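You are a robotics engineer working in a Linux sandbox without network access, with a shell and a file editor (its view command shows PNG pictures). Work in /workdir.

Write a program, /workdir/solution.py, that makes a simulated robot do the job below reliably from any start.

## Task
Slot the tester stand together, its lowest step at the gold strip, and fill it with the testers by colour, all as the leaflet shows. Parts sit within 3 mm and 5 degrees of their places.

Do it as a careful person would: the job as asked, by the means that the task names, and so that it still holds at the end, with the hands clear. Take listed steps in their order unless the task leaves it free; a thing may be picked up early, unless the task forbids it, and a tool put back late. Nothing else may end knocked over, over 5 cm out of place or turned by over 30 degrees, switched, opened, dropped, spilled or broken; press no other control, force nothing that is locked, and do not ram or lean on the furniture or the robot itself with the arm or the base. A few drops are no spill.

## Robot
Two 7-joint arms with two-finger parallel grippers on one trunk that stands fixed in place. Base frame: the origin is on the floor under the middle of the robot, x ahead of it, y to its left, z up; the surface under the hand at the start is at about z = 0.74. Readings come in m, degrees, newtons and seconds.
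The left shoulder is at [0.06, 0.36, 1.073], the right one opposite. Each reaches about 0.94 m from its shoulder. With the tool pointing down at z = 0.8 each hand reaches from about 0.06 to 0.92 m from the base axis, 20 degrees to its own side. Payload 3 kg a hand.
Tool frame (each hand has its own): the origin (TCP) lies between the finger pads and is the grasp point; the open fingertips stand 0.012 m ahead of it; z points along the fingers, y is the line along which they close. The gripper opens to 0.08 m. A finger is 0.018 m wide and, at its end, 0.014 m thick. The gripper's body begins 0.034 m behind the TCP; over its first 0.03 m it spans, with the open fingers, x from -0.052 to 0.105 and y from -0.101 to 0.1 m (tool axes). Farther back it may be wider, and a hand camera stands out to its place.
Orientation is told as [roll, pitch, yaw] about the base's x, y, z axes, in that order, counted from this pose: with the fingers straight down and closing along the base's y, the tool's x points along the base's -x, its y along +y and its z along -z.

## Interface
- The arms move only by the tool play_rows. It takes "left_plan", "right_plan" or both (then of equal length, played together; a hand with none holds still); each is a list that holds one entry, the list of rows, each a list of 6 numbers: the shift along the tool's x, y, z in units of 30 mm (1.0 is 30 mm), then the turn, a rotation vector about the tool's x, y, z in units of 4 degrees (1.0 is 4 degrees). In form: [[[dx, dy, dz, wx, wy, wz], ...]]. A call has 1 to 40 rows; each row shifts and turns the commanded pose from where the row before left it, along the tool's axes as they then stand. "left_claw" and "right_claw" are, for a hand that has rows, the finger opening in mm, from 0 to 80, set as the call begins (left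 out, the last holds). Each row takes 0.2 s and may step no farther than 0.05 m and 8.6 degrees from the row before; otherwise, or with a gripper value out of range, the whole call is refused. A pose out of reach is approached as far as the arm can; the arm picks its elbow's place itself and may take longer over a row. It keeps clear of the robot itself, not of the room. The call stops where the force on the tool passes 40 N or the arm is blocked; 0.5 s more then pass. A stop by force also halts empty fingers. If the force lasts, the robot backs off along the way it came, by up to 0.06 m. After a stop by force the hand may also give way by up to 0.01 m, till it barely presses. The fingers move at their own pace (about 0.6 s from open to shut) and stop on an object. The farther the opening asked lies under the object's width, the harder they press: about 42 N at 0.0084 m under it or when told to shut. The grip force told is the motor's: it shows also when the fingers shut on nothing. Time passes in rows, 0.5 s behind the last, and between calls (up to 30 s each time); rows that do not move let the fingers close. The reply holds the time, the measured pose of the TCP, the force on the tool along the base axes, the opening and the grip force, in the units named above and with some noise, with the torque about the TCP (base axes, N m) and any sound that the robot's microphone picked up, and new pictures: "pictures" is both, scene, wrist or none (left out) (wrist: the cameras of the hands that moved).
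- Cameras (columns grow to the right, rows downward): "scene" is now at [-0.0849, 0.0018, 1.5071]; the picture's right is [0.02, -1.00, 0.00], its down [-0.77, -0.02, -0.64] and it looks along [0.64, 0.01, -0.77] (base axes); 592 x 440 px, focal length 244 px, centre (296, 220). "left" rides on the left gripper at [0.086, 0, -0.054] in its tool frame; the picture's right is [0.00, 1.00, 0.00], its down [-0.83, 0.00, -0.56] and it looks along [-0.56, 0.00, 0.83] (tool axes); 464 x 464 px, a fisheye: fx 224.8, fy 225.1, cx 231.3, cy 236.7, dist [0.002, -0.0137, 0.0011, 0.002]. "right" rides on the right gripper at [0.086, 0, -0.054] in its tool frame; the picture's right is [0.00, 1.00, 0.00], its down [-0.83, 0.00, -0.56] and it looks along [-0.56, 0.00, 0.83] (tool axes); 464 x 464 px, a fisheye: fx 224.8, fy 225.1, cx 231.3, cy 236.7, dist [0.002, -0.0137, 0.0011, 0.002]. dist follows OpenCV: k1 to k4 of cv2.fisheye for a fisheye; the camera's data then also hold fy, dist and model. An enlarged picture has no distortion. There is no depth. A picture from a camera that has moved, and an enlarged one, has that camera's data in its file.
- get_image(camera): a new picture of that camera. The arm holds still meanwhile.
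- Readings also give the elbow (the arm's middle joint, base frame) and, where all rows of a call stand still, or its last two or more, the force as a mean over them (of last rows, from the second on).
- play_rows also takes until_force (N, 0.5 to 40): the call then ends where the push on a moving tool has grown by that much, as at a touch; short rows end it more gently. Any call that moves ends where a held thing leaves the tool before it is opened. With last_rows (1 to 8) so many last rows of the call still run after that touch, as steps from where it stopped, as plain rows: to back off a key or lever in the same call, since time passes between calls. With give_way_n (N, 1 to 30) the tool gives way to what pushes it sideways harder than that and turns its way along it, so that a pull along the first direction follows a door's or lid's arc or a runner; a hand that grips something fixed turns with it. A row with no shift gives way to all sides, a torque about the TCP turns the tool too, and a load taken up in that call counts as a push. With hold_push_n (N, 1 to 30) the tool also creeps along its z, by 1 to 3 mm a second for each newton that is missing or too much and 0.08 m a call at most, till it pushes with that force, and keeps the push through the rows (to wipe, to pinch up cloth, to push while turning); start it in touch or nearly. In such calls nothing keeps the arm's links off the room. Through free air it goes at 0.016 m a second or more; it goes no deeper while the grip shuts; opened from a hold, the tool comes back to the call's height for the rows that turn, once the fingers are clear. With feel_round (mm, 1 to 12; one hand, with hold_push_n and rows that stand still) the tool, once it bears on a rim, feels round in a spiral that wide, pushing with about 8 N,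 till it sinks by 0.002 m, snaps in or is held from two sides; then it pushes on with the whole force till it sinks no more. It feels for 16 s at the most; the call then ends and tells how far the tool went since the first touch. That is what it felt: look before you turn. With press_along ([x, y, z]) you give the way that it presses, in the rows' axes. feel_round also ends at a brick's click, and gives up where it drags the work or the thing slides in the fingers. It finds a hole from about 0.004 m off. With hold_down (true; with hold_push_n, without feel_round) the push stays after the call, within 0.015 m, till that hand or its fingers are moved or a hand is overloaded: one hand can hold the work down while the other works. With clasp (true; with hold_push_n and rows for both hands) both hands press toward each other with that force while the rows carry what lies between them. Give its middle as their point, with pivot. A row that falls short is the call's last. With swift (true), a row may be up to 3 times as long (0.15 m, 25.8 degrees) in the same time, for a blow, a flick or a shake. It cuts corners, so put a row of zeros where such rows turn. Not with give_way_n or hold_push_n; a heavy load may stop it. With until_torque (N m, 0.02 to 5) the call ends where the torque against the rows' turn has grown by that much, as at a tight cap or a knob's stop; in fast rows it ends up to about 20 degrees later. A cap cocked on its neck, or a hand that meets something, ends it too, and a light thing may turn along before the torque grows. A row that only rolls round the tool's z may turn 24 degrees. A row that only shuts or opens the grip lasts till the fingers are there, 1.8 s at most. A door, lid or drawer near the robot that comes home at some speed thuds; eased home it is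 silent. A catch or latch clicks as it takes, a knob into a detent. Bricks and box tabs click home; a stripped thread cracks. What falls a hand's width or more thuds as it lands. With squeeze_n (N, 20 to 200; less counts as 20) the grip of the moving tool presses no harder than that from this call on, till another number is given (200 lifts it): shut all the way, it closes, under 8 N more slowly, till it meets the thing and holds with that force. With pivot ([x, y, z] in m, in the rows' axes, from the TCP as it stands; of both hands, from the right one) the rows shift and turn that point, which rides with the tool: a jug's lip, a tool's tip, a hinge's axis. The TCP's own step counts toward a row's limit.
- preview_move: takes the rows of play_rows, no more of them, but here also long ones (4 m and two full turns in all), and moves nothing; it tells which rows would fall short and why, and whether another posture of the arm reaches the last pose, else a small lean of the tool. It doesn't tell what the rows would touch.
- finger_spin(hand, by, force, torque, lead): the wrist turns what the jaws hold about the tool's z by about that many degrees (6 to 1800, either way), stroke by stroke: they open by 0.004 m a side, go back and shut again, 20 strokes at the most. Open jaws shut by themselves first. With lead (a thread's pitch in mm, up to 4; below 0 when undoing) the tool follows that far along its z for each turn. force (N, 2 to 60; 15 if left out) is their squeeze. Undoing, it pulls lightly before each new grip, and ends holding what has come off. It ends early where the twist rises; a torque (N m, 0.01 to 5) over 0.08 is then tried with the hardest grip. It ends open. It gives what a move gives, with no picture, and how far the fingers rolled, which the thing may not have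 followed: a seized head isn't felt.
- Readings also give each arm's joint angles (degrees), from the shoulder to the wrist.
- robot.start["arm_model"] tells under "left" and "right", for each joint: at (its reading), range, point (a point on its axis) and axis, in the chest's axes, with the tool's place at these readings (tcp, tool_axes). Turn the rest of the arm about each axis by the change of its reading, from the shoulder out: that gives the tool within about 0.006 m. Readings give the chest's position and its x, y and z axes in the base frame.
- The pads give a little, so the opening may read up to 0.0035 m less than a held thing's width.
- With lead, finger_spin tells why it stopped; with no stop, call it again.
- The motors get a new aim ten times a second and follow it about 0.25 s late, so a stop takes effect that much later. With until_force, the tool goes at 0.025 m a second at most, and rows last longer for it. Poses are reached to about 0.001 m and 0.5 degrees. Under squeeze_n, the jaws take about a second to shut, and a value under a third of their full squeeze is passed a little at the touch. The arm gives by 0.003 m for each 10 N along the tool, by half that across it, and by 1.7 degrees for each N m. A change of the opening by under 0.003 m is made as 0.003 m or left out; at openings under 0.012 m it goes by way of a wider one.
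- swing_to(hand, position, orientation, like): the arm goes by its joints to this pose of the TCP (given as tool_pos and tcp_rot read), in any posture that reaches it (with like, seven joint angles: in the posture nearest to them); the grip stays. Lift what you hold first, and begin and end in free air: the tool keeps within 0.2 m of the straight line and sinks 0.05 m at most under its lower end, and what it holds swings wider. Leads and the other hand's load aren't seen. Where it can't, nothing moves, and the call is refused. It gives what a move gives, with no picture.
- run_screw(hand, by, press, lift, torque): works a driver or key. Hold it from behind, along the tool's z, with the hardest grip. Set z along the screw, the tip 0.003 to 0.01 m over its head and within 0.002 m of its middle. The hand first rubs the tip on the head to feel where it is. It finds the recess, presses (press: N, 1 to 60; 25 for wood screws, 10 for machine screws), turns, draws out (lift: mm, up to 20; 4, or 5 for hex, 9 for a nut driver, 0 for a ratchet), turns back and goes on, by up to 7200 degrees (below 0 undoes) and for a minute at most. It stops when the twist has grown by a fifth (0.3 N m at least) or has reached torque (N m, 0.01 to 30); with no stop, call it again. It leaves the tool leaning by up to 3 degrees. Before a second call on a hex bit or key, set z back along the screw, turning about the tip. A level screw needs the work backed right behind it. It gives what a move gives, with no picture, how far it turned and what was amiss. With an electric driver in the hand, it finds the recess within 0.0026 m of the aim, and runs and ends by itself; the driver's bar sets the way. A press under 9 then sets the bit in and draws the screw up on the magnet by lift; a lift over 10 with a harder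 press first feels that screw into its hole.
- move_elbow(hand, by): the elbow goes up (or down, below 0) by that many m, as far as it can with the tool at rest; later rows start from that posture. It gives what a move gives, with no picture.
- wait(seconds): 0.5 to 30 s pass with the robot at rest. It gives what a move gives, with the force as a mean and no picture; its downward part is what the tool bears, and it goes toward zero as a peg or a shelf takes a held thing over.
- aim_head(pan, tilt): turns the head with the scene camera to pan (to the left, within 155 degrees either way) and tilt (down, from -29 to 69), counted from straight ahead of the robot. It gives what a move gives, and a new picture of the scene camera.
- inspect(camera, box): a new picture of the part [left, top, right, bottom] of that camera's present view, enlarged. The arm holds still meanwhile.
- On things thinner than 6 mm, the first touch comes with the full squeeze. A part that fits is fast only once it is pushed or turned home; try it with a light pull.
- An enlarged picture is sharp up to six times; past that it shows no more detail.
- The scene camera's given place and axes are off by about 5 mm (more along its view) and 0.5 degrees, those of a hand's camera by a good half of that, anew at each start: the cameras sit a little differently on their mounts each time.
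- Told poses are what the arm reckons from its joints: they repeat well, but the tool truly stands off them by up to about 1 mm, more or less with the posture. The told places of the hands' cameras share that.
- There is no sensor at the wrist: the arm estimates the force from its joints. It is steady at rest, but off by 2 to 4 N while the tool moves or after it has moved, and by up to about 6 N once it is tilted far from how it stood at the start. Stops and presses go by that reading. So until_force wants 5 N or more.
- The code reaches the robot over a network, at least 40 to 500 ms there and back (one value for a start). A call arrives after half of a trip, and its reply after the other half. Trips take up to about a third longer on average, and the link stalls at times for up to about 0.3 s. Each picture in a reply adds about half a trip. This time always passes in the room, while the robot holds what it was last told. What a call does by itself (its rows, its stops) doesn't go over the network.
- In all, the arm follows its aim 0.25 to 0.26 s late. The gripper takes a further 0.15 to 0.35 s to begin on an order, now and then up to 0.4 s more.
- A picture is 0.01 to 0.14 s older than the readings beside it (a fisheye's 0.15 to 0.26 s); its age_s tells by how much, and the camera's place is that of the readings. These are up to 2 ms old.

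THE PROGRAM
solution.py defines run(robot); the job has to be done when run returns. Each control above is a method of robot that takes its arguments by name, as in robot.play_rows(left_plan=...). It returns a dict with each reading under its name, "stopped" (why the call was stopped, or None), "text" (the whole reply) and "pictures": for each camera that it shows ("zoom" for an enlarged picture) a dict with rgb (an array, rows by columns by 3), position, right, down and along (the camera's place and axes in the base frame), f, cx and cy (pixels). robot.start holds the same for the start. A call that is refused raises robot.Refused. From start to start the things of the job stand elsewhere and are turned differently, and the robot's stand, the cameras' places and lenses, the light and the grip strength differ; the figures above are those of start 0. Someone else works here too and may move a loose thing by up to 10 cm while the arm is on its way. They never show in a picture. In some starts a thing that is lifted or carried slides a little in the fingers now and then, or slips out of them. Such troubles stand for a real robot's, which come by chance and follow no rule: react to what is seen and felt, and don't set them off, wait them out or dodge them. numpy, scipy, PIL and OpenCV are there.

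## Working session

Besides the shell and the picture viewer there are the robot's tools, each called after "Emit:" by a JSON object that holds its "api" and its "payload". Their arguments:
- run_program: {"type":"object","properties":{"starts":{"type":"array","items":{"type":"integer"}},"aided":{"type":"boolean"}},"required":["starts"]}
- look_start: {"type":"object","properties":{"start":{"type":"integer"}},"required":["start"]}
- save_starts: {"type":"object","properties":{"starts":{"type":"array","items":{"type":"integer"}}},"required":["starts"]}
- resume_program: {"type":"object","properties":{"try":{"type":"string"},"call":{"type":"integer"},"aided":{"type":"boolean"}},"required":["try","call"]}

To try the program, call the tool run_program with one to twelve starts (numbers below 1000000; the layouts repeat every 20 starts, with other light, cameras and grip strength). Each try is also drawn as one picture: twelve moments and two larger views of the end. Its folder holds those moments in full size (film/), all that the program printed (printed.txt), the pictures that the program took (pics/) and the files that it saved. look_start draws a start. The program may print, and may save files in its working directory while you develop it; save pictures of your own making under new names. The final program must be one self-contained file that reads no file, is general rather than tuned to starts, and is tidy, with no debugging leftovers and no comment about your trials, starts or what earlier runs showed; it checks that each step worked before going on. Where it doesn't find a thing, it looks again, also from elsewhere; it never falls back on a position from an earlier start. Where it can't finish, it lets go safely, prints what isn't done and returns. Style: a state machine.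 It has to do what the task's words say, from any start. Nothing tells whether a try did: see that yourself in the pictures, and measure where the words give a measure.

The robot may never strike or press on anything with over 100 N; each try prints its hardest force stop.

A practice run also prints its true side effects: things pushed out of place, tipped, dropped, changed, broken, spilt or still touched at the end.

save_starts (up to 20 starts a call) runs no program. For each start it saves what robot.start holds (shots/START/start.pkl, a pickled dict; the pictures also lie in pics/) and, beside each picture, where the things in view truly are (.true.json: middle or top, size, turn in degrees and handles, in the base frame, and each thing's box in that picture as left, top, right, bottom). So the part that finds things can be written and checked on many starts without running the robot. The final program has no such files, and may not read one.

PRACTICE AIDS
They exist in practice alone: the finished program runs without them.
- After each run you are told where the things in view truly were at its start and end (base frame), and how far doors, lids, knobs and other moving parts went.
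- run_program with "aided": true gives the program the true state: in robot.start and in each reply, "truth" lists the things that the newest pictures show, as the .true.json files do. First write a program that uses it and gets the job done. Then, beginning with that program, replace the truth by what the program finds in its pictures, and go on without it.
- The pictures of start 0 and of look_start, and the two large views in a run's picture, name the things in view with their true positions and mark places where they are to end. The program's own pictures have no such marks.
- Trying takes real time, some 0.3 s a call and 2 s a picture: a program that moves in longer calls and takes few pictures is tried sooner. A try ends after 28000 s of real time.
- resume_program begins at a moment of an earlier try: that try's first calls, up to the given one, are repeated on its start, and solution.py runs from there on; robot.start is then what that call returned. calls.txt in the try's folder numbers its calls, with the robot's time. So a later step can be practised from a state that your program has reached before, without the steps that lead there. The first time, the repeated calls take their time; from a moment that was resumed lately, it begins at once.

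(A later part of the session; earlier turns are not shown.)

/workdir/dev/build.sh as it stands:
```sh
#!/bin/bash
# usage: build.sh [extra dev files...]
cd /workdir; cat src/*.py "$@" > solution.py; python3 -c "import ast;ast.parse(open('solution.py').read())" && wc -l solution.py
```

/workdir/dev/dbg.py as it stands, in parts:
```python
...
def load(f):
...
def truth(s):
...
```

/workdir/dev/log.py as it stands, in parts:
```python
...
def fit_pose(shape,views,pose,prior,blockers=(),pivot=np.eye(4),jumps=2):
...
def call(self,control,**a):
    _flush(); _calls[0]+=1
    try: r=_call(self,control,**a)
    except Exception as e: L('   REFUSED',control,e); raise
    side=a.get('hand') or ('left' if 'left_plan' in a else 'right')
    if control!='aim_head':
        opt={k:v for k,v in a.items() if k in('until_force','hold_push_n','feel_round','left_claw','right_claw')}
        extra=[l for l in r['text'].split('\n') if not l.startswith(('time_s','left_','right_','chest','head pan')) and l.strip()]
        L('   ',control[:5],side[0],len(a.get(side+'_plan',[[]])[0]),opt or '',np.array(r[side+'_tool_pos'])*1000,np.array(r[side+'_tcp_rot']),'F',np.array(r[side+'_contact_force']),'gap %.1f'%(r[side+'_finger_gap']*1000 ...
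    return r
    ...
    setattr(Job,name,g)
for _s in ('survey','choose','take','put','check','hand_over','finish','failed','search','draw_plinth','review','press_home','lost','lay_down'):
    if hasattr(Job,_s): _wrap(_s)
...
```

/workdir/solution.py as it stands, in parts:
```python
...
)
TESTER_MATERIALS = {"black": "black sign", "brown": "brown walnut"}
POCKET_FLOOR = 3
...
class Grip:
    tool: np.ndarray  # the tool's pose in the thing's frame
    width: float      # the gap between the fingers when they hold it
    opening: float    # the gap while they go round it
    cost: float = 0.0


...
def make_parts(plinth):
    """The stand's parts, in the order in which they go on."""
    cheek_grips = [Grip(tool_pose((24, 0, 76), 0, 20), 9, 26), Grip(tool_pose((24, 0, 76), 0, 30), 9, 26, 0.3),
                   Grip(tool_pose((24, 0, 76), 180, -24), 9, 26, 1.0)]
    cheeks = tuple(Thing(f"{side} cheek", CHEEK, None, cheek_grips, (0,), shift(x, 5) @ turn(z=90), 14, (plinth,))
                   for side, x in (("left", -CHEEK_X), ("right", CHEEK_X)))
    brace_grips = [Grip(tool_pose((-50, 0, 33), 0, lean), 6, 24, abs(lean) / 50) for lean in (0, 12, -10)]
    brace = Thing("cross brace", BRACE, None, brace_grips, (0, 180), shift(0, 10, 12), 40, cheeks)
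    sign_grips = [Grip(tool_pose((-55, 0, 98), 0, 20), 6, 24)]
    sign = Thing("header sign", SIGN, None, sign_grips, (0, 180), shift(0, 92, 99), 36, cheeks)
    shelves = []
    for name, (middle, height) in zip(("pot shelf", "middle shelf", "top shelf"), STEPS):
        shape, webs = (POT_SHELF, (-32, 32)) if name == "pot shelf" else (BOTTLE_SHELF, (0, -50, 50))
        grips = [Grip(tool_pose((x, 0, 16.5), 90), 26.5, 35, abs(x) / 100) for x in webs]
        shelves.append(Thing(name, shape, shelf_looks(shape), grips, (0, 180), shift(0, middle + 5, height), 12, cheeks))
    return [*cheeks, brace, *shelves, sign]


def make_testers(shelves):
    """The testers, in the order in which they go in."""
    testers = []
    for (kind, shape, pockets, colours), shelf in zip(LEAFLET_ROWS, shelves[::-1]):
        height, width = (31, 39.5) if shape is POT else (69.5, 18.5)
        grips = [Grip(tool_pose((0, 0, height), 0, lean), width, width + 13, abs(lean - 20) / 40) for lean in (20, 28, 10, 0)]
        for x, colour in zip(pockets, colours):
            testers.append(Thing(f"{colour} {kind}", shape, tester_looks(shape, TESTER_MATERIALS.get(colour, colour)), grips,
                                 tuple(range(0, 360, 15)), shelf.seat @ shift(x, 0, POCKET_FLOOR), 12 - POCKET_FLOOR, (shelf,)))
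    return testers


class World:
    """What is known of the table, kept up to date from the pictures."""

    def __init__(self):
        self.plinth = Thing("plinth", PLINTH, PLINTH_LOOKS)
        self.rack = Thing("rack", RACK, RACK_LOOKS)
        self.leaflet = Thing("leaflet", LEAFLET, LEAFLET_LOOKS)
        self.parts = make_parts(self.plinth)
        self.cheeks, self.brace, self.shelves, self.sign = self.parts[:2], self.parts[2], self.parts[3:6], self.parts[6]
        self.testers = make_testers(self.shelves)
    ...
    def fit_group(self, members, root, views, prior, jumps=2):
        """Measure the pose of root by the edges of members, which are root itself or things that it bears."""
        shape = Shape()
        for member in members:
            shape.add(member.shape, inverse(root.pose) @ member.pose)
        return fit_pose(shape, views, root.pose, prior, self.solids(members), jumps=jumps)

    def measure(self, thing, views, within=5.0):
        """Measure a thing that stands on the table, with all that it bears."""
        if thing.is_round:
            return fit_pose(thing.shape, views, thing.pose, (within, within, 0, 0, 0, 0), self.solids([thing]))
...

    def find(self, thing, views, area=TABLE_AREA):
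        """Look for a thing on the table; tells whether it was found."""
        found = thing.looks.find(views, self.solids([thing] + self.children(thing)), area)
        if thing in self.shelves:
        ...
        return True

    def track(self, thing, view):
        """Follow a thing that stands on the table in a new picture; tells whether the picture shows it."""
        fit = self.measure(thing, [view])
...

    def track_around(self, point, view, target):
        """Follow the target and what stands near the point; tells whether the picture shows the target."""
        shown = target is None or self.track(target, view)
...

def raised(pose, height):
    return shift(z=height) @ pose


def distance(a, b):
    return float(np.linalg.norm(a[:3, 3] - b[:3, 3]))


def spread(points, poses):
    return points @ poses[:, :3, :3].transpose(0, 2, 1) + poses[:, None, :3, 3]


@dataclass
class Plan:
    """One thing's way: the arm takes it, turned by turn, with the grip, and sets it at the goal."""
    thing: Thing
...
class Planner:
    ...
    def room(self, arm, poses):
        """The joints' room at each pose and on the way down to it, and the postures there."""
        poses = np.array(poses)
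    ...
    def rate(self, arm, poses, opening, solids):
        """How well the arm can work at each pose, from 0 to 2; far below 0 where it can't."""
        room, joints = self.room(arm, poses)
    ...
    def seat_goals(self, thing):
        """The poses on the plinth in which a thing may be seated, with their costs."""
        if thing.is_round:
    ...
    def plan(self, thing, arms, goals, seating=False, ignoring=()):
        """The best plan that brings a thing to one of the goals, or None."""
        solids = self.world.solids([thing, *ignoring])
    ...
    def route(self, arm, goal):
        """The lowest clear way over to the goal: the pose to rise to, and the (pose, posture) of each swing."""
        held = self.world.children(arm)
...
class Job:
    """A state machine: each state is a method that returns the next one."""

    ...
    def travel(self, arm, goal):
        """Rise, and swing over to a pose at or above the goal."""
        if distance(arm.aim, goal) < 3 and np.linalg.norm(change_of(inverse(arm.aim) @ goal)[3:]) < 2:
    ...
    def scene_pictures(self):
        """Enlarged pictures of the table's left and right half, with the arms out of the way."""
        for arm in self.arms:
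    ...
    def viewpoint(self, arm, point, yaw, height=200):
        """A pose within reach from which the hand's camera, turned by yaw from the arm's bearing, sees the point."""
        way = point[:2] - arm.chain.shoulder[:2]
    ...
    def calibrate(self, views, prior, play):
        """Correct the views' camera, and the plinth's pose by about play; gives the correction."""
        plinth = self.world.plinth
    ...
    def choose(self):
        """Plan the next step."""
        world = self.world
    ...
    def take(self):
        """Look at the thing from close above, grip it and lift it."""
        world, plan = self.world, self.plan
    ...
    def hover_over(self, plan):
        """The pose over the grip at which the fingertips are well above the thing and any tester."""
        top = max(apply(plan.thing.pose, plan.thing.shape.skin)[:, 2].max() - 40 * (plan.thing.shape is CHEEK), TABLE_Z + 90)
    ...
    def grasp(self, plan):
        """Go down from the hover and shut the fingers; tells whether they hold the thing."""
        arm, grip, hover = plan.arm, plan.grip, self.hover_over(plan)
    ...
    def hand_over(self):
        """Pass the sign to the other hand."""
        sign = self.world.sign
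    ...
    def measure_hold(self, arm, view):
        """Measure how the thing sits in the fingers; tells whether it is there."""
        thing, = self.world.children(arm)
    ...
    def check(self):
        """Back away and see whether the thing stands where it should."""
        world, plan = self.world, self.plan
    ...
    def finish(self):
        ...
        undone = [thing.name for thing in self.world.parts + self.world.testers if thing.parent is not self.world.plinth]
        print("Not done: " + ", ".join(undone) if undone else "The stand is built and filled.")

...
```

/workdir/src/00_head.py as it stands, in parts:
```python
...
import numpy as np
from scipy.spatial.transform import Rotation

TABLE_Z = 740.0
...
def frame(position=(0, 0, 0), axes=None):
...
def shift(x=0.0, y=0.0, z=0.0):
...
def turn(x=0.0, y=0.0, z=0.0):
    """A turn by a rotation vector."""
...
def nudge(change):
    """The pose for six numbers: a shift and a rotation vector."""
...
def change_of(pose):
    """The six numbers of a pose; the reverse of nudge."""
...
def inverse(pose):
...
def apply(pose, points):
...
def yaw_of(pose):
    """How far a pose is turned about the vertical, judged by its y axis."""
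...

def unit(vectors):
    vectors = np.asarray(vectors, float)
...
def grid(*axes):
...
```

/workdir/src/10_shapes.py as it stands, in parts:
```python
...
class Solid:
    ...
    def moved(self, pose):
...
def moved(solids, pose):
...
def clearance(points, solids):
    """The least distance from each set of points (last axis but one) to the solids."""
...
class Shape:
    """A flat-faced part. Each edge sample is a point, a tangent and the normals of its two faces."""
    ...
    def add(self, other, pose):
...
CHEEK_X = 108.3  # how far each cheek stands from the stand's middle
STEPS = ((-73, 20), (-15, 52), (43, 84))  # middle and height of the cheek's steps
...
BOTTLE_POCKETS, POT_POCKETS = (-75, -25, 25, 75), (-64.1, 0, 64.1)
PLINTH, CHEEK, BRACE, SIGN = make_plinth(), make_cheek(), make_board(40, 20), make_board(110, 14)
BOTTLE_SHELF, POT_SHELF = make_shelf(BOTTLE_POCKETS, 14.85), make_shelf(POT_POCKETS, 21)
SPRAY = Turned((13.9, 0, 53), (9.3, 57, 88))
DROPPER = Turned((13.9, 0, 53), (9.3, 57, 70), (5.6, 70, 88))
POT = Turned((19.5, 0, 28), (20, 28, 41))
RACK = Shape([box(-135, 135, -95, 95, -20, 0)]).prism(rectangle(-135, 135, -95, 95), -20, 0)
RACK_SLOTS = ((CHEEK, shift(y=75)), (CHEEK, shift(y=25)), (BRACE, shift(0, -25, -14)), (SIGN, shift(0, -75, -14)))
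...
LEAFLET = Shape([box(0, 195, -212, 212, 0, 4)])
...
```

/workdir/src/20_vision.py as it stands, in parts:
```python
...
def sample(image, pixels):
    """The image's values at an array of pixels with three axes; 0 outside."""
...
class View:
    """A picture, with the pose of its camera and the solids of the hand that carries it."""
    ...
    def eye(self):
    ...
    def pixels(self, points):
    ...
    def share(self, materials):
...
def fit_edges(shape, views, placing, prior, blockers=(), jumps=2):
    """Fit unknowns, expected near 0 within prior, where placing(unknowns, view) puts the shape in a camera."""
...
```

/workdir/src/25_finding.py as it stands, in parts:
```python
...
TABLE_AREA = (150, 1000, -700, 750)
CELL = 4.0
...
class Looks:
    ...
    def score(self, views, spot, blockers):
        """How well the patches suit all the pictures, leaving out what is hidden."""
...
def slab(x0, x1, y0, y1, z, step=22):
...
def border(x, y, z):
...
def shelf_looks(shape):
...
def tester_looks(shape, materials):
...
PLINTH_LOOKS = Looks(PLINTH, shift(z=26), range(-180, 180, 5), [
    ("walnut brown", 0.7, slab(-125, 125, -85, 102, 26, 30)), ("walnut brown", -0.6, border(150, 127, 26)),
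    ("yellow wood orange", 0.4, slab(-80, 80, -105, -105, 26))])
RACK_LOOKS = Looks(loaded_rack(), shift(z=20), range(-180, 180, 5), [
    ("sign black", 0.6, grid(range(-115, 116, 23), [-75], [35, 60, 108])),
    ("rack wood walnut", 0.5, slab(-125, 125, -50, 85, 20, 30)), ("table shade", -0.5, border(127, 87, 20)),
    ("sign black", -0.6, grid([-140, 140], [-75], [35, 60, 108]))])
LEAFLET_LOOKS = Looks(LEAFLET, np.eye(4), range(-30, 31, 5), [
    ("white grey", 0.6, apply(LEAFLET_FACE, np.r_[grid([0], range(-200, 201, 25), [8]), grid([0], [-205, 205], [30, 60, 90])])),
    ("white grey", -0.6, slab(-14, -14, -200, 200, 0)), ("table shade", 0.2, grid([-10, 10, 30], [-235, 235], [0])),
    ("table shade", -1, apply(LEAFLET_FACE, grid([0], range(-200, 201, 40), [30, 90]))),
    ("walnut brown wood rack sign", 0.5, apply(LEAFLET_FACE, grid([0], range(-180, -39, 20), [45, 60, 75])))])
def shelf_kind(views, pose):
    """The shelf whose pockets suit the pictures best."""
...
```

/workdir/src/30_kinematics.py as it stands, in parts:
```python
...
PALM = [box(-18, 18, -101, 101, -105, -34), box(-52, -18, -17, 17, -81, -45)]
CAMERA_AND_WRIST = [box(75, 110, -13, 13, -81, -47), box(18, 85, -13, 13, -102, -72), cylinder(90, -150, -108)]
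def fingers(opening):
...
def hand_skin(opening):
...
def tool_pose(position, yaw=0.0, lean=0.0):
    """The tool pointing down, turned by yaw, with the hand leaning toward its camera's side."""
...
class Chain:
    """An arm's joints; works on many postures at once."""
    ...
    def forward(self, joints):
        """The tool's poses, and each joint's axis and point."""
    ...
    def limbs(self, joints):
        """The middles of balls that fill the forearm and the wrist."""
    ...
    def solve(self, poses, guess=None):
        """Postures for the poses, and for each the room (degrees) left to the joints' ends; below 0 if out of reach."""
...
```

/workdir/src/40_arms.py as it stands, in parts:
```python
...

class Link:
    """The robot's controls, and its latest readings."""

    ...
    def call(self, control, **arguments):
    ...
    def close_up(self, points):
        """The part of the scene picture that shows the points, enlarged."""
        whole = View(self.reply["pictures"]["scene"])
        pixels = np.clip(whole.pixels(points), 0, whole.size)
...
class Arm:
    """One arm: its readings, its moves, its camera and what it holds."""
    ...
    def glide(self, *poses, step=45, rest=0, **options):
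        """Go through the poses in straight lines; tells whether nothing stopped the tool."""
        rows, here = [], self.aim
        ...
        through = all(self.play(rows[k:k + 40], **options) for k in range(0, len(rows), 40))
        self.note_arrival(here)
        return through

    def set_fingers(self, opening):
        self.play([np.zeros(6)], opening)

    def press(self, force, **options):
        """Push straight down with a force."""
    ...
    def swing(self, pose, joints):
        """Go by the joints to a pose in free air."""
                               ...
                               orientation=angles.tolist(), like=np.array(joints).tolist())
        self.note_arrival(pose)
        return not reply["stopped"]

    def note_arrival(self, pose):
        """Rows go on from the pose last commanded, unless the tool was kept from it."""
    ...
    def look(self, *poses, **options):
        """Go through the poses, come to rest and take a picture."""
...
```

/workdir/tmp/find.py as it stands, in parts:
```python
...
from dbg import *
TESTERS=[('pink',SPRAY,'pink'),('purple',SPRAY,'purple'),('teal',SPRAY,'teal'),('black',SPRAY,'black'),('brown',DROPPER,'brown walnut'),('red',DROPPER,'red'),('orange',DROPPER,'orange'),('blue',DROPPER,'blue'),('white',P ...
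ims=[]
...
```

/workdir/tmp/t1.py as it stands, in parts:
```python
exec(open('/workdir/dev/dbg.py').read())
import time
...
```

View /workdir/tmp/m.jpg

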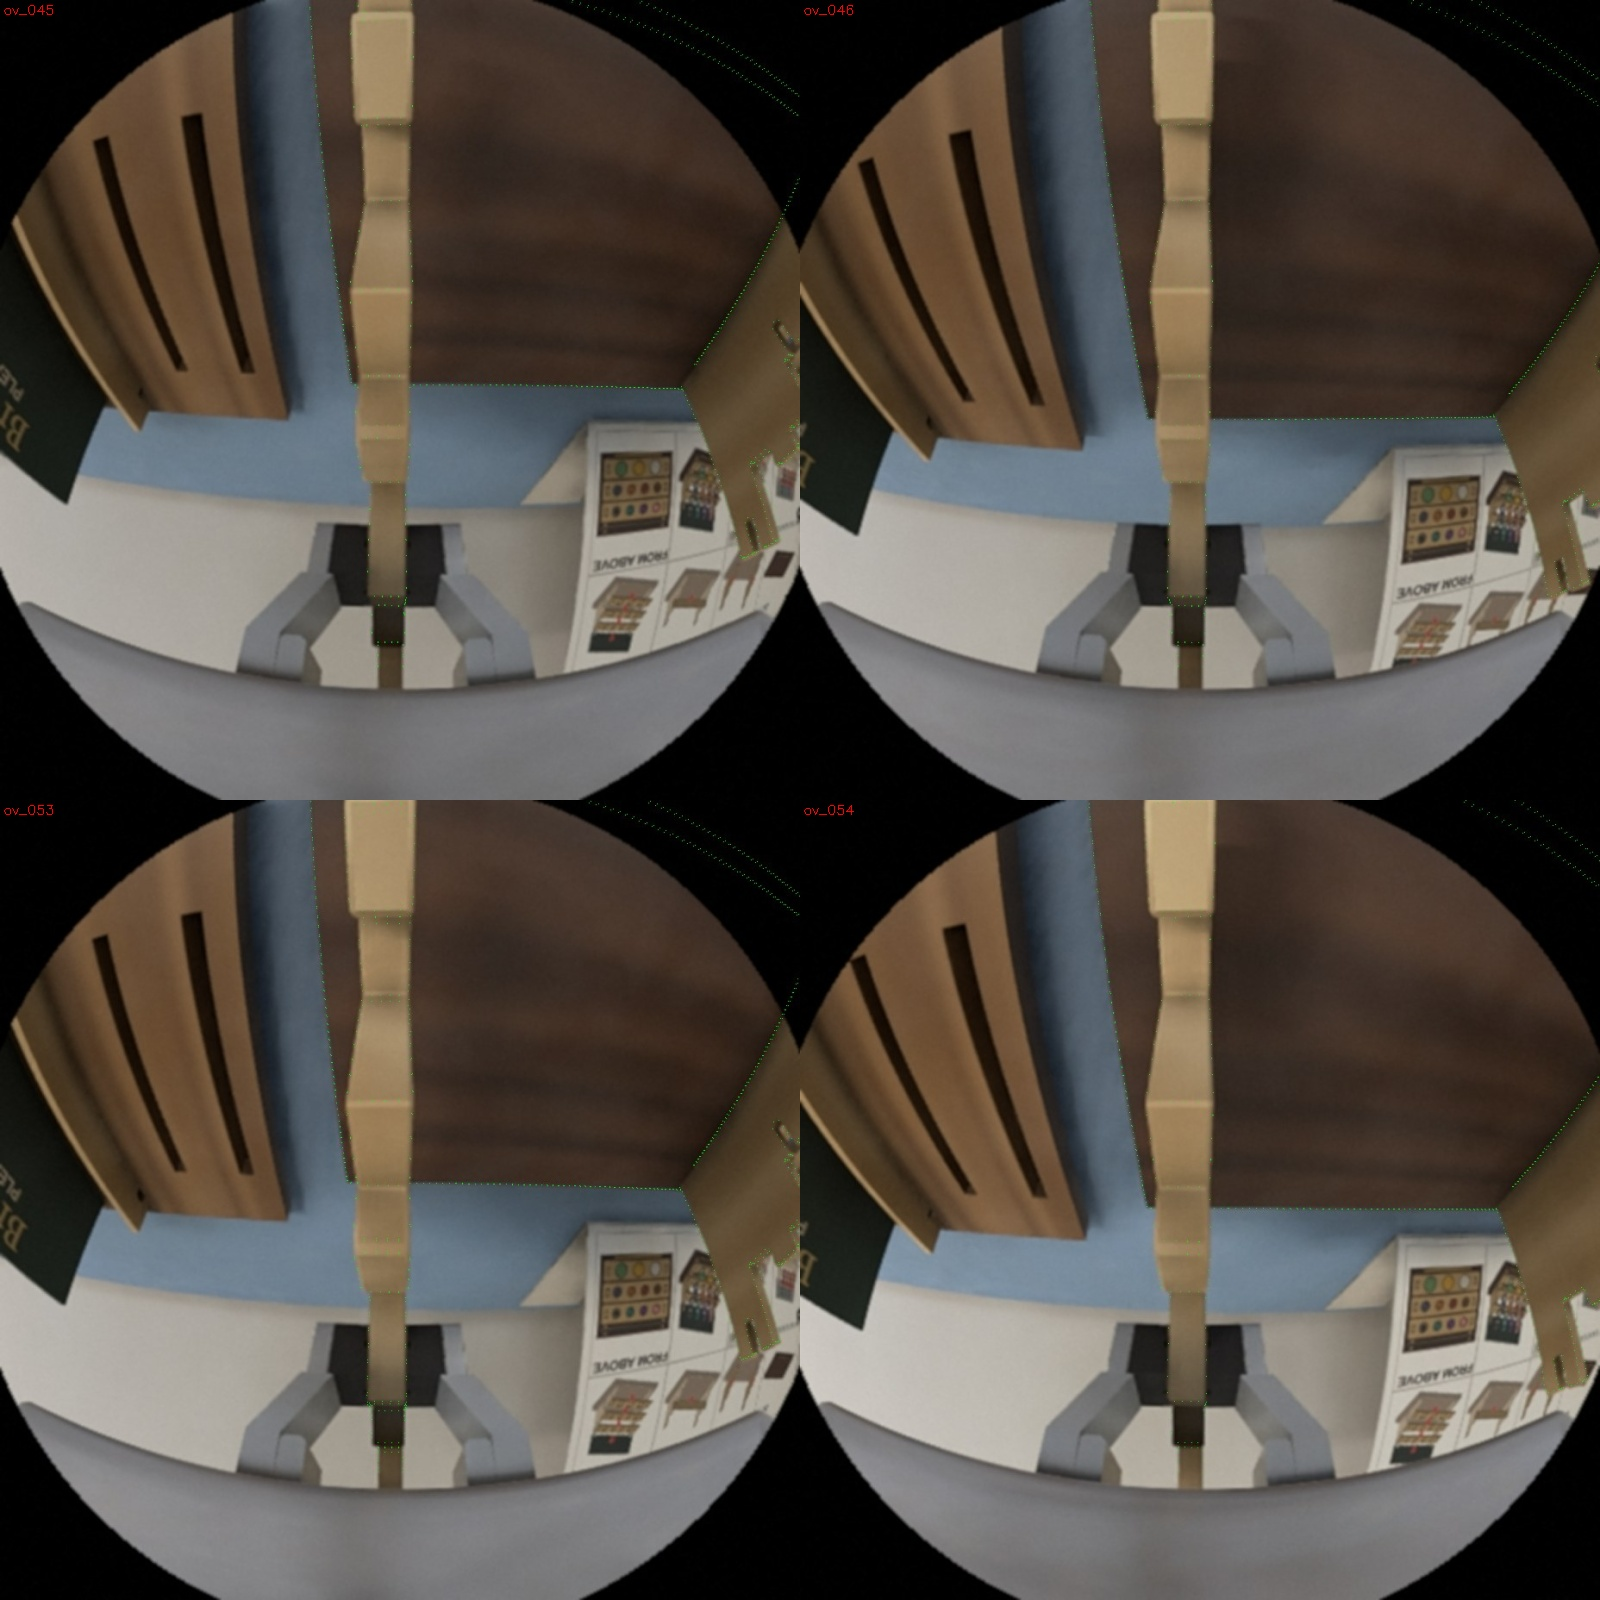

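```bash
cd /workdir && python3 - <<'EOF'
import re
def sub(path, old, new, count=1):
    s=open(path).read(); assert old in s, (path, old); open(path,'w').write(s.replace(old,new,count))

# ---- arms
sub('src/40_arms.py','''class Link:
''','''class Stopped(Exception):
    """A move that should have been free met something, or lost what it carried."""


class Link:
''')
sub('src/40_arms.py','''        """Go through the poses in straight lines; tells whether nothing stopped the tool."""''','''        """Go through the poses in straight lines; with until_force, tells whether the tool met nothing."""''')
sub('src/40_arms.py','''        self.note_arrival(here)
        return through
''','''        self.note_arrival(here)
        if not through and "until_force" not in options:
            raise Stopped(self.link.reply["stopped"])
        return through
''')
sub('src/40_arms.py','''        self.note_arrival(pose)
        return not reply["stopped"]
''','''        self.note_arrival(pose)
        if reply["stopped"]:
            raise Stopped(reply["stopped"])
''')
sub('src/00_head.py','''def unit(vectors):''','''def raised(pose, height):
    return shift(z=height) @ pose


def distance(a, b):
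    return float(np.linalg.norm(a[:3, 3] - b[:3, 3]))


def angle_between(a, b):
    return float(np.linalg.norm(change_of(inverse(a) @ b)[3:]))


def unit(vectors):''')
EOF
cat > src/50_world.py <<'EOF'

# ---------------------------------------------------------------------------------------------------
# The things of the job, and where they are
# ---------------------------------------------------------------------------------------------------

# The leaflet's steps from the top one down, each from left to right as seen from the gold strip.
LEAFLET_ROWS = (
    ("spray", SPRAY, BOTTLE_POCKETS, ("pink", "purple", "teal", "black")),
    ("dropper", DROPPER, BOTTLE_POCKETS, ("brown", "red", "orange", "blue")),
    ("pot", POT, POT_POCKETS, ("white", "yellow", "green")),
)
TESTER_MATERIALS = {"black": "black sign", "brown": "brown walnut"}
POCKET_FLOOR = 3


@dataclass
class Grip:
    tool: np.ndarray  # the tool's pose in the thing's frame
    width: float      # the gap between the fingers when they hold it
    opening: float    # the gap while they go round it
    cost: float = 0.0


@dataclass(eq=False)
class Thing:
    name: str
    shape: Shape
    looks: Looks = None
    grips: list = ()
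    turns: tuple = (0,)       # turns about its upright axis that leave it the same
    seat: np.ndarray = None   # its place on the plinth
    depth: float = 0.0        # how far it slides down into that place
    supports: tuple = ()      # the things that take it there
    entry: tuple = ()         # poses, counted from the seat, by which it goes in
    parent: object = None     # the plinth, the rack or the arm that bears it; None on the table
    local: np.ndarray = None  # its pose on the parent; None while it is not found
    failures: int = 0

    @property
    def pose(self):
        return self.local if self.parent is None else self.parent.pose @ self.local

    @property
    def is_round(self):
        return isinstance(self.shape, Turned)

    def set(self, pose, parent=None):
        self.parent, self.local = parent, pose if parent is None else inverse(parent.pose) @ pose

    def forget(self):
        self.parent = self.local = None

    def miss(self, pose, goal):
        """How far the thing at pose is from the goal, at its worst point."""
        points = np.array([(0, 0, 0), (0, 0, self.shape.stack[-1][2] / 2)]) if self.is_round else self.shape.skin
        return float(np.linalg.norm(apply(pose, points) - apply(goal, points), axis=1).max())


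def corner_first(along, height, tilt):
    """A cheek tipped over the front corner of its tenon."""
    return shift(along - 80, 0, height - 14) @ turn(y=-tilt) @ shift(80, 0, 14)


def make_parts(plinth):
    """The stand's parts, in the order in which they go on."""
    cheek_grips = [Grip(tool_pose((24, 0, 76), 0, 20), 9, 26), Grip(tool_pose((24, 0, 76), 0, 30), 9, 26, 0.3),
                   Grip(tool_pose((24, 0, 76), 180, -24), 9, 26, 1.0)]
    # The corner dips into the slot and slides up to its end; then the rest of the tenon is sure to fit.
    entry = (corner_first(4, 20, 4), corner_first(4, 8, 4), corner_first(-1.2, 8, 4), corner_first(-1.2, 7, 0))
    cheeks = tuple(Thing(f"{side} cheek", CHEEK, None, cheek_grips, (0,), shift(x, 5) @ turn(z=90), 14, (plinth,), entry)
                   for side, x in (("left", -CHEEK_X), ("right", CHEEK_X)))
    brace_grips = [Grip(tool_pose((-50, 0, 33), 0, lean), 6, 24, abs(lean) / 50) for lean in (0, 12, -10)]
    brace = Thing("cross brace", BRACE, None, brace_grips, (0, 180), shift(0, 10, 12), 40, cheeks)
    sign_grips = [Grip(tool_pose((-55, 0, 98), 0, 20), 6, 24)]
    sign = Thing("header sign", SIGN, None, sign_grips, (0, 180), shift(0, 92, 99), 36, cheeks)
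    shelves = []
    for name, (middle, height) in zip(("pot shelf", "middle shelf", "top shelf"), STEPS):
        shape, webs = (POT_SHELF, (-32, 32)) if name == "pot shelf" else (BOTTLE_SHELF, (0, -50, 50))
        grips = [Grip(tool_pose((x, 0, 16.5), 90), 26.5, 35, abs(x) / 100) for x in webs]
        shelves.append(Thing(name, shape, shelf_looks(shape), grips, (0, 180), shift(0, middle + 5, height), 12, cheeks))
    return [*cheeks, brace, *shelves, sign]


def make_testers(shelves):
    """The testers, in the order in which they go in."""
    testers = []
    for (kind, shape, pockets, colours), shelf in zip(LEAFLET_ROWS, shelves[::-1]):
        height, width = (31, 39.5) if shape is POT else (69.5, 18.5)
        grips = [Grip(tool_pose((0, 0, height), 0, lean), width, width + 13, abs(lean - 20) / 40) for lean in (20, 28, 10, 0)]
        for x, colour in zip(pockets, colours):
            testers.append(Thing(f"{colour} {kind}", shape, tester_looks(shape, TESTER_MATERIALS.get(colour, colour)), grips,
                                 tuple(range(0, 360, 15)), shelf.seat @ shift(x, 0, POCKET_FLOOR), 12 - POCKET_FLOOR, (shelf,)))
    return testers


class World:
    """What is known of the table, kept up to date from the pictures."""

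    def __init__(self):
        self.plinth = Thing("plinth", PLINTH, PLINTH_LOOKS)
        self.rack = Thing("rack", RACK, RACK_LOOKS)
        self.leaflet = Thing("leaflet", LEAFLET, LEAFLET_LOOKS)
        self.parts = make_parts(self.plinth)
        self.cheeks, self.brace, self.shelves, self.sign = self.parts[:2], self.parts[2], self.parts[3:6], self.parts[6]
        self.testers = make_testers(self.shelves)
        self.things = [self.plinth, self.rack, self.leaflet] + self.parts + self.testers
        self.table = None  # the outline of the table's top

    def children(self, parent):
        return [thing for thing in self.things if thing.parent is parent and thing.local is not None]

    def missing(self):
        return [thing for thing in self.things if thing.local is None]

    def waiting(self):
        return [thing for thing in self.parts + self.testers if thing.parent is not self.plinth]

    def loose_testers(self):
        return [thing for thing in self.children(None) if thing.is_round]

    def solids(self, without=()):
        return [solid for thing in self.things if thing.local is not None and thing not in without
                for solid in moved(thing.shape.solids, thing.pose)]

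    def on_table(self, points, margin):
        return all(cv2.pointPolygonTest(self.table, (float(x), float(y)), True) > margin for x, y, *_ in points)

    def fit_group(self, members, root, views, prior, jumps=2):
        """Measure the pose of root by the edges of members, which are root itself or things that it bears."""
        shape = Shape()
        for member in members:
            shape.add(member.shape, inverse(root.pose) @ member.pose)
        return fit_pose(shape, views, root.pose, prior, self.solids(members), jumps=jumps)

    def measure(self, thing, views, within=5.0):
        """Measure a thing that stands on the table, with all that it bears."""
        if thing.is_round:
            return fit_pose(thing.shape, views, thing.pose, (within, within, 0, 0, 0, 0), self.solids([thing]))
        members = [thing] + [child for child in self.children(thing) if not child.is_round]
        return self.fit_group(members, thing, views, (within, within, 0, 0, 0, 0.4 * within))

    def find(self, thing, views, area=TABLE_AREA):
        """Look for a thing on the table; tells whether it was found."""
        if thing.looks is None:
            return False
        found = thing.looks.find(views, self.solids([thing] + self.children(thing)), area)
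        if thing in self.shelves:
            found = [(merit, pose) for merit, pose in found if shelf_kind(views, pose) is thing.shape]
        if not found or found[0][0] < 0.3:
            return False
        thing.set(found[0][1])
        if thing is self.rack:
            for part, (_, slot) in zip([*self.cheeks, self.brace, self.sign], RACK_SLOTS):
                if part.local is None:
                    part.parent, part.local = thing, slot
        return True

    def track(self, thing, view):
        """Follow a thing that stands on the table in a new picture; tells whether the picture shows it."""
        fit = self.measure(thing, [view])
        if fit.count < 25:
            return False
        blockers = self.solids([thing] + self.children(thing))
        if fit.quality > 0.5 and (not thing.is_round or thing.looks.score([view], fit.pose, blockers) > 0.3):
            thing.set(fit.pose)
            return True
        x, y = thing.pose[:2, 3]
        return self.find(thing, [view], (x - 130, x + 130, y - 130, y + 130))

    def track_around(self, point, view, target):
        """Follow the target and what stands near the point; tells whether the picture shows the target."""
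        shown = target is None or self.track(target, view)
        for thing in self.children(None):
            if thing not in (target, self.leaflet) and np.linalg.norm(thing.pose[:2, 3] - point[:2]) < 200:
                self.track(thing, view)
        return shown
EOF
cat >> src/25_finding.py <<'EOF'


def table_outline(views):
    """The convex outline of what the pictures show of the table's top."""
    xs, ys = np.arange(*TABLE_AREA[:2], CELL), np.arange(*TABLE_AREA[2:], CELL)
    points = grid(xs, ys, [TABLE_Z]).reshape(len(xs), len(ys), 3)
    blue = np.max([sample(view.share(["table", "shade"]), view.pixels(points)) for view in views], 0) > 0.6
    wide = cv2.morphologyEx(blue.astype(np.uint8), cv2.MORPH_OPEN, np.ones((9, 9), np.uint8))
    return cv2.convexHull(points[wide > 0][:, :2].astype(np.float32))
EOF
cat > src/60_planning.py <<'EOF'

# ---------------------------------------------------------------------------------------------------
# Planning: which arm, which grip, which way
# ---------------------------------------------------------------------------------------------------

LEAST_ROOM = 5.0    # degrees to a joint's end
LEAST_GAP = 3.0     # between the hand and what it must not touch
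RULED_OUT = -99.0
SEAT_TURNS = {0: 0.0, 12: 0.15, -12: 0.15, 24: 0.4, -24: 0.4}  # a tester goes in with the camera toward the gold strip


def spread(points, poses):
    return points @ poses[:, :3, :3].transpose(0, 2, 1) + poses[:, None, :3, 3]


@dataclass
class Plan:
    """One thing's way: the arm takes it, turned by turn, with the grip, and sets it at the goal."""
    thing: Thing
    arm: Arm
    grip: Grip
    turn: float
    goal: np.ndarray = None  # on the plinth if seating, else in the base frame
    seating: bool = False

    @property
    def pick(self):
        return self.thing.pose @ turn(z=self.turn) @ self.grip.tool


class Planner:
    def __init__(self, world, arms):
        self.world, self.arms = world, arms

    def room(self, arm, poses):
        """The joints' room at each pose and on the way down to it, and the postures there."""
        poses = np.array(poses)
        joints, room = arm.chain.solve(np.concatenate([poses, raised(poses, 120)]))
        return room.reshape(2, -1).min(0), joints[:len(poses)]

    def rate(self, arm, poses, opening, solids):
        """How well the arm can work at each pose, from 0 to 2; far below 0 where it can't."""
        room, joints = self.room(arm, poses)
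        merits, reached = np.full(len(room), RULED_OUT), room > LEAST_ROOM
        if reached.any():
            skins = spread(hand_skin(opening), np.array(poses)[reached])
            gaps = np.minimum(clearance(skins, solids), skins[..., 2].min(1) - TABLE_Z + 12)
            gaps = np.minimum(gaps, clearance(arm.chain.limbs(joints[reached]), solids) - Chain.LIMB_RADIUS)
            merit = np.minimum(room[reached], 30) / 30 + np.minimum(gaps, 15) / 15
            merits[reached] = np.where(gaps > LEAST_GAP, merit, RULED_OUT)
        return merits

    def seat_goals(self, thing):
        """The poses on the plinth in which a thing may be seated, with their costs."""
        if thing.is_round:
            return [(thing.seat @ turn(z=90 + yaw), cost) for yaw, cost in SEAT_TURNS.items()]
        return [(thing.seat @ turn(z=yaw), yaw / 600) for yaw in thing.turns]

    def plan(self, thing, arms, goals, seating=False, ignoring=()):
        """The best plan that brings a thing to one of the goals, or None."""
        solids = self.world.solids([thing, *ignoring])
        base = self.world.plinth.pose if seating else np.eye(4)
        best, best_merit = None, RULED_OUT / 2
        for arm in arms:
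            for grip in thing.grips:
                picks = [thing.pose @ turn(z=yaw) @ grip.tool for yaw in thing.turns]
                takes = self.rate(arm, picks, grip.opening, solids) - [angle_between(arm.aim, pick) / 500 for pick in picks]
                puts = np.zeros(1)
                if goals and takes.max() > RULED_OUT / 2:
                    puts = self.rate(arm, [base @ goal @ grip.tool for goal, _ in goals], grip.opening, solids)
                    puts -= [cost for _, cost in goals]
                merit = takes.max() + puts.max() - grip.cost - distance(arm.aim, picks[0]) / 3000
                if merit > best_merit:
                    goal = goals[puts.argmax()][0] if goals else None
                    best, best_merit = Plan(thing, arm, grip, thing.turns[takes.argmax()], goal, seating), merit
        return best

    def plan_seating(self, thing, arms, ignoring=()):
        return self.plan(thing, arms, self.seat_goals(thing), True, ignoring)

    def plan_held(self, thing, goals, seating):
        """The best way to set a thing at one of the goals as it sits in the fingers, or None."""
        arm, grip = thing.parent, thing.grips[0]
        base = self.world.plinth.pose if seating else np.eye(4)
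        poses = [base @ goal @ inverse(thing.local) for goal, _ in goals]
        merits = self.rate(arm, poses, grip.opening, self.world.solids([thing])) - [cost for _, cost in goals]
        return Plan(thing, arm, grip, 0, goals[merits.argmax()][0], seating) if merits.max() > RULED_OUT / 2 else None

    def is_clear(self, plan):
        return self.rate(plan.arm, [plan.pick], plan.grip.opening, self.world.solids([plan.thing]))[0] > RULED_OUT

    def hand_space(self, plan):
        """Points on the hand where the plan takes and seats its thing."""
        poses = np.array([plan.pick, self.world.plinth.pose @ plan.goal @ plan.grip.tool])
        return spread(hand_skin(plan.grip.opening), poses).reshape(-1, 3)

    def seating_room(self, thing, arm, bases):
        """The joints' room for seating a thing with the arm, at each pose of the plinth."""
        goals, grips = [goal for goal, _ in self.seat_goals(thing)], thing.grips
        if thing.is_round:
            goals, grips = goals[:1], grips[:1]
        elif thing.local is not None and thing.parent not in self.arms:
            grips = [grip for grip in grips
                     if self.room(arm, [thing.pose @ turn(z=yaw) @ grip.tool for yaw in thing.turns])[0].max() > LEAST_ROOM]
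        if not grips:
            return np.full(len(bases), RULED_OUT)
        poses = [base @ goal @ grip.tool for base in bases for goal in goals for grip in grips]
        return self.room(arm, poses)[0].reshape(len(bases), -1).max(1)

    def spare_goals(self, thing, keep_clear=()):
        """Free places on the table from where an arm can seat the thing later, with their costs."""
        world = self.world
        solids = world.solids([thing])
        spots = [shift(*spot, TABLE_Z) for spot in grid(np.arange(320, 720, 25), np.arange(-450, 451, 25))]
        footprint = thing.shape.skin[::6] * (1, 1, 0) + (0, 0, 15)
        skins = spread(footprint, np.array(spots))
        gaps = clearance(skins, solids)
        if len(keep_clear):
            gaps = np.minimum(gaps, cKDTree(keep_clear[:, :2]).query(skins[..., :2])[0].min(1))
        takers = [arm for arm in self.arms if self.seating_room(thing, arm, [world.plinth.pose])[0] > LEAST_ROOM] or self.arms
        costs = [min(distance(spot, frame(arm.chain.shoulder)) for arm in takers) for spot in spots]
        costs = np.maximum(np.array(costs) - 700, 0) / 50 - np.minimum(gaps, 70) / 40
        costs += [distance(spot, thing.pose) / 800 for spot in spots]
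        best = [i for i in np.argsort(costs) if gaps[i] > 22 and world.on_table(skins[i, ::4], 20)][:40]
        return [(spots[i] @ turn(z=yaw), costs[i]) for i in best for yaw in ((0, 90, 180, 270) if thing.is_round else (0, 180))]

    def plinth_way(self, goal):
        """Points that the plinth covers on its way to a pose."""
        start = self.world.plinth.pose
        poses = [shift(*(share * (goal - start)[:3, 3])) @ start for share in np.linspace(0, 1, 8)]
        return spread(slab(-135, 135, -112, 112, -14, 15), np.array(poses)).reshape(-1, 3)

    def workplace(self):
        """The nearest pose to which the plinth can be drawn so that all the seats are in reach; None if it is there."""
        world = self.world
        fixed = world.solids([world.plinth, *world.children(world.plinth), *world.testers])
        offsets = sorted(grid(np.arange(-300, 101, 20), np.arange(-160, 161, 20)), key=np.linalg.norm)
        bases = [shift(*offset) @ world.plinth.pose for offset in offsets]
        least = min(12.0, clearance(self.plinth_way(bases[0]), fixed) - 2)
        bases = bases[:1] + [base for base in bases[1:] if world.on_table(apply(base, border(135, 112, 0)[::5]), 5)
                             and clearance(self.plinth_way(base), fixed) > least]
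        best, best_room = None, RULED_OUT
        for batch in [bases[:1]] + [bases[k:k + 25] for k in range(1, len(bases), 25)]:
            rooms = np.min([np.max([self.seating_room(thing, arm, batch) for arm in self.arms], 0)
                            for thing in world.waiting()], 0)
            for base, room in zip(batch, rooms):
                if room > best_room + 1:
                    best, best_room = base, room
                if room > (LEAST_ROOM + 4 if base is bases[0] else LEAST_ROOM + 12):
                    return None if base is bases[0] else base
        return None if best is bases[0] else best

    def plan_drag(self, goal, arms):
        """The arm and the tool's pose for drawing the plinth to a pose with the fingertips, or None."""
        world = self.world
        way = shift(*(goal - world.plinth.pose)[:3, 3])
        points = grid(range(-60, 61, 30), range(-60, 61, 30), [12])
        poses = np.array([world.plinth.pose @ tool_pose(point, yaw) for point in points for yaw in (0, 90, 180, 270)])
        costs = np.repeat(np.linalg.norm(points[:, :2], axis=1), 4) / 100
        solids = world.solids([world.plinth])
        merits = np.array([self.rate(arm, poses, 80, solids) + self.rate(arm, way @ poses, 80, solids) - costs for arm in arms])
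        arm, pose = np.unravel_index(merits.argmax(), merits.shape)
        return (arms[arm], poses[pose]) if merits.max() > RULED_OUT / 2 else None

    def viewpoint(self, arm, point, yaw, height):
        """A pose within reach from which the hand's camera, turned by yaw from the arm's bearing, sees the point."""
        way = np.array(point[:2]) - arm.chain.shoulder[:2]
        yaw = np.degrees(np.arctan2(way[1], way[0])) + yaw * (1 if arm.side == "right" else -1)
        spots = [point[:2] - unit(way) * back for back in range(0, 400, 20)]
        poses = [tool_pose((*spot, TABLE_Z + height), yaw, -10) @ shift(x=-25) for spot in spots]
        return poses[int(np.argmax(np.minimum(self.rate(arm, poses, 80, self.world.solids()), 1.4)))]

    def route(self, arm, goal):
        """The lowest clear way over to the goal: the pose to rise to, and the (pose, posture) of each swing."""
        held = self.world.children(arm)
        skin = np.concatenate([hand_skin(round(arm.gap))[::3]] + [apply(thing.local, thing.shape.skin) for thing in held])
        solids = self.world.solids(held)
        for other in self.arms:
            if other is not arm:
                solids += moved(fingers(other.gap) + PALM + CAMERA_AND_WRIST, other.pose)
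        shares = np.linspace(0, 1, 25)
        margins = 18 + 17 * np.minimum(1, 5 * np.minimum(shares, 1 - shares))
        for height in range(int(min(arm.aim[2, 3], goal[2, 3])), 1250, 25):
            start, end = (raised(pose, max(0, height - pose[2, 3])) for pose in (arm.aim, goal))
            first, last = arm.chain.solve([start], arm.joints)[0][0], arm.chain.solve([end])[0][0]
            joints = first + shares[:, None] * (last - first)
            tools = arm.chain.forward(joints)[0]
            skins = spread(skin, tools)
            gaps = np.minimum(clearance(skins, solids), skins[..., 2].min(1) - TABLE_Z)
            gaps = np.minimum(gaps, clearance(arm.chain.limbs(joints), solids) - Chain.LIMB_RADIUS + 10)
            if (gaps > margins).all():
                break
        line = start[:3, 3] + shares[:, None] * (end[:3, 3] - start[:3, 3])
        strays = np.linalg.norm(tools[:, :3, 3] - line, axis=1).max() > 150
        sinks = tools[:, 2, 3].min() < min(start[2, 3], end[2, 3]) - 35
        return start, [(tools[12], joints[12])] * int(strays or sinks) + [(end, last)]
EOF
sed -i 's/^from scipy.spatial.transform import Rotation/from scipy.spatial import cKDTree\nfrom scipy.spatial.transform import Rotation/' src/00_head.py
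cat > src/70_job.py <<'EOF'

# ---------------------------------------------------------------------------------------------------
# The job
# ---------------------------------------------------------------------------------------------------

MOST_FAILURES = 8   # for one thing
MOST_STEPS = 120    # for the whole job
DRAG_PUSH = 28      # N on the plinth while it is drawn over the table
SEARCH_SPOTS = ((400, -480), (400, 480), (640, -520), (640, 520), (400, -170), (400, 170), (720, -170), (720, 170))
RETRY_SHIFTS = ((0, 0), (0, 0), (1.2, 0), (-1.2, 0), (0, 1.0), (0, -1.0), (2.2, 0), (-2.2, 0))  # along the tool's x and y


class Job:
    """A state machine: each state is a method that returns the next one."""

    def __init__(self, robot):
        self.link = Link(robot)
        self.left, self.right = self.arms = [Arm(self.link, side) for side in ("left", "right")]
        self.world = World()
        self.planner = Planner(self.world, self.arms)
        self.scene_correction = np.eye(4)
        self.plan = None
        self.workplace = None  # where the plinth is to be drawn
        self.steps = 0

    def run(self):
        state = self.survey
        while state:
            try:
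                state = state()
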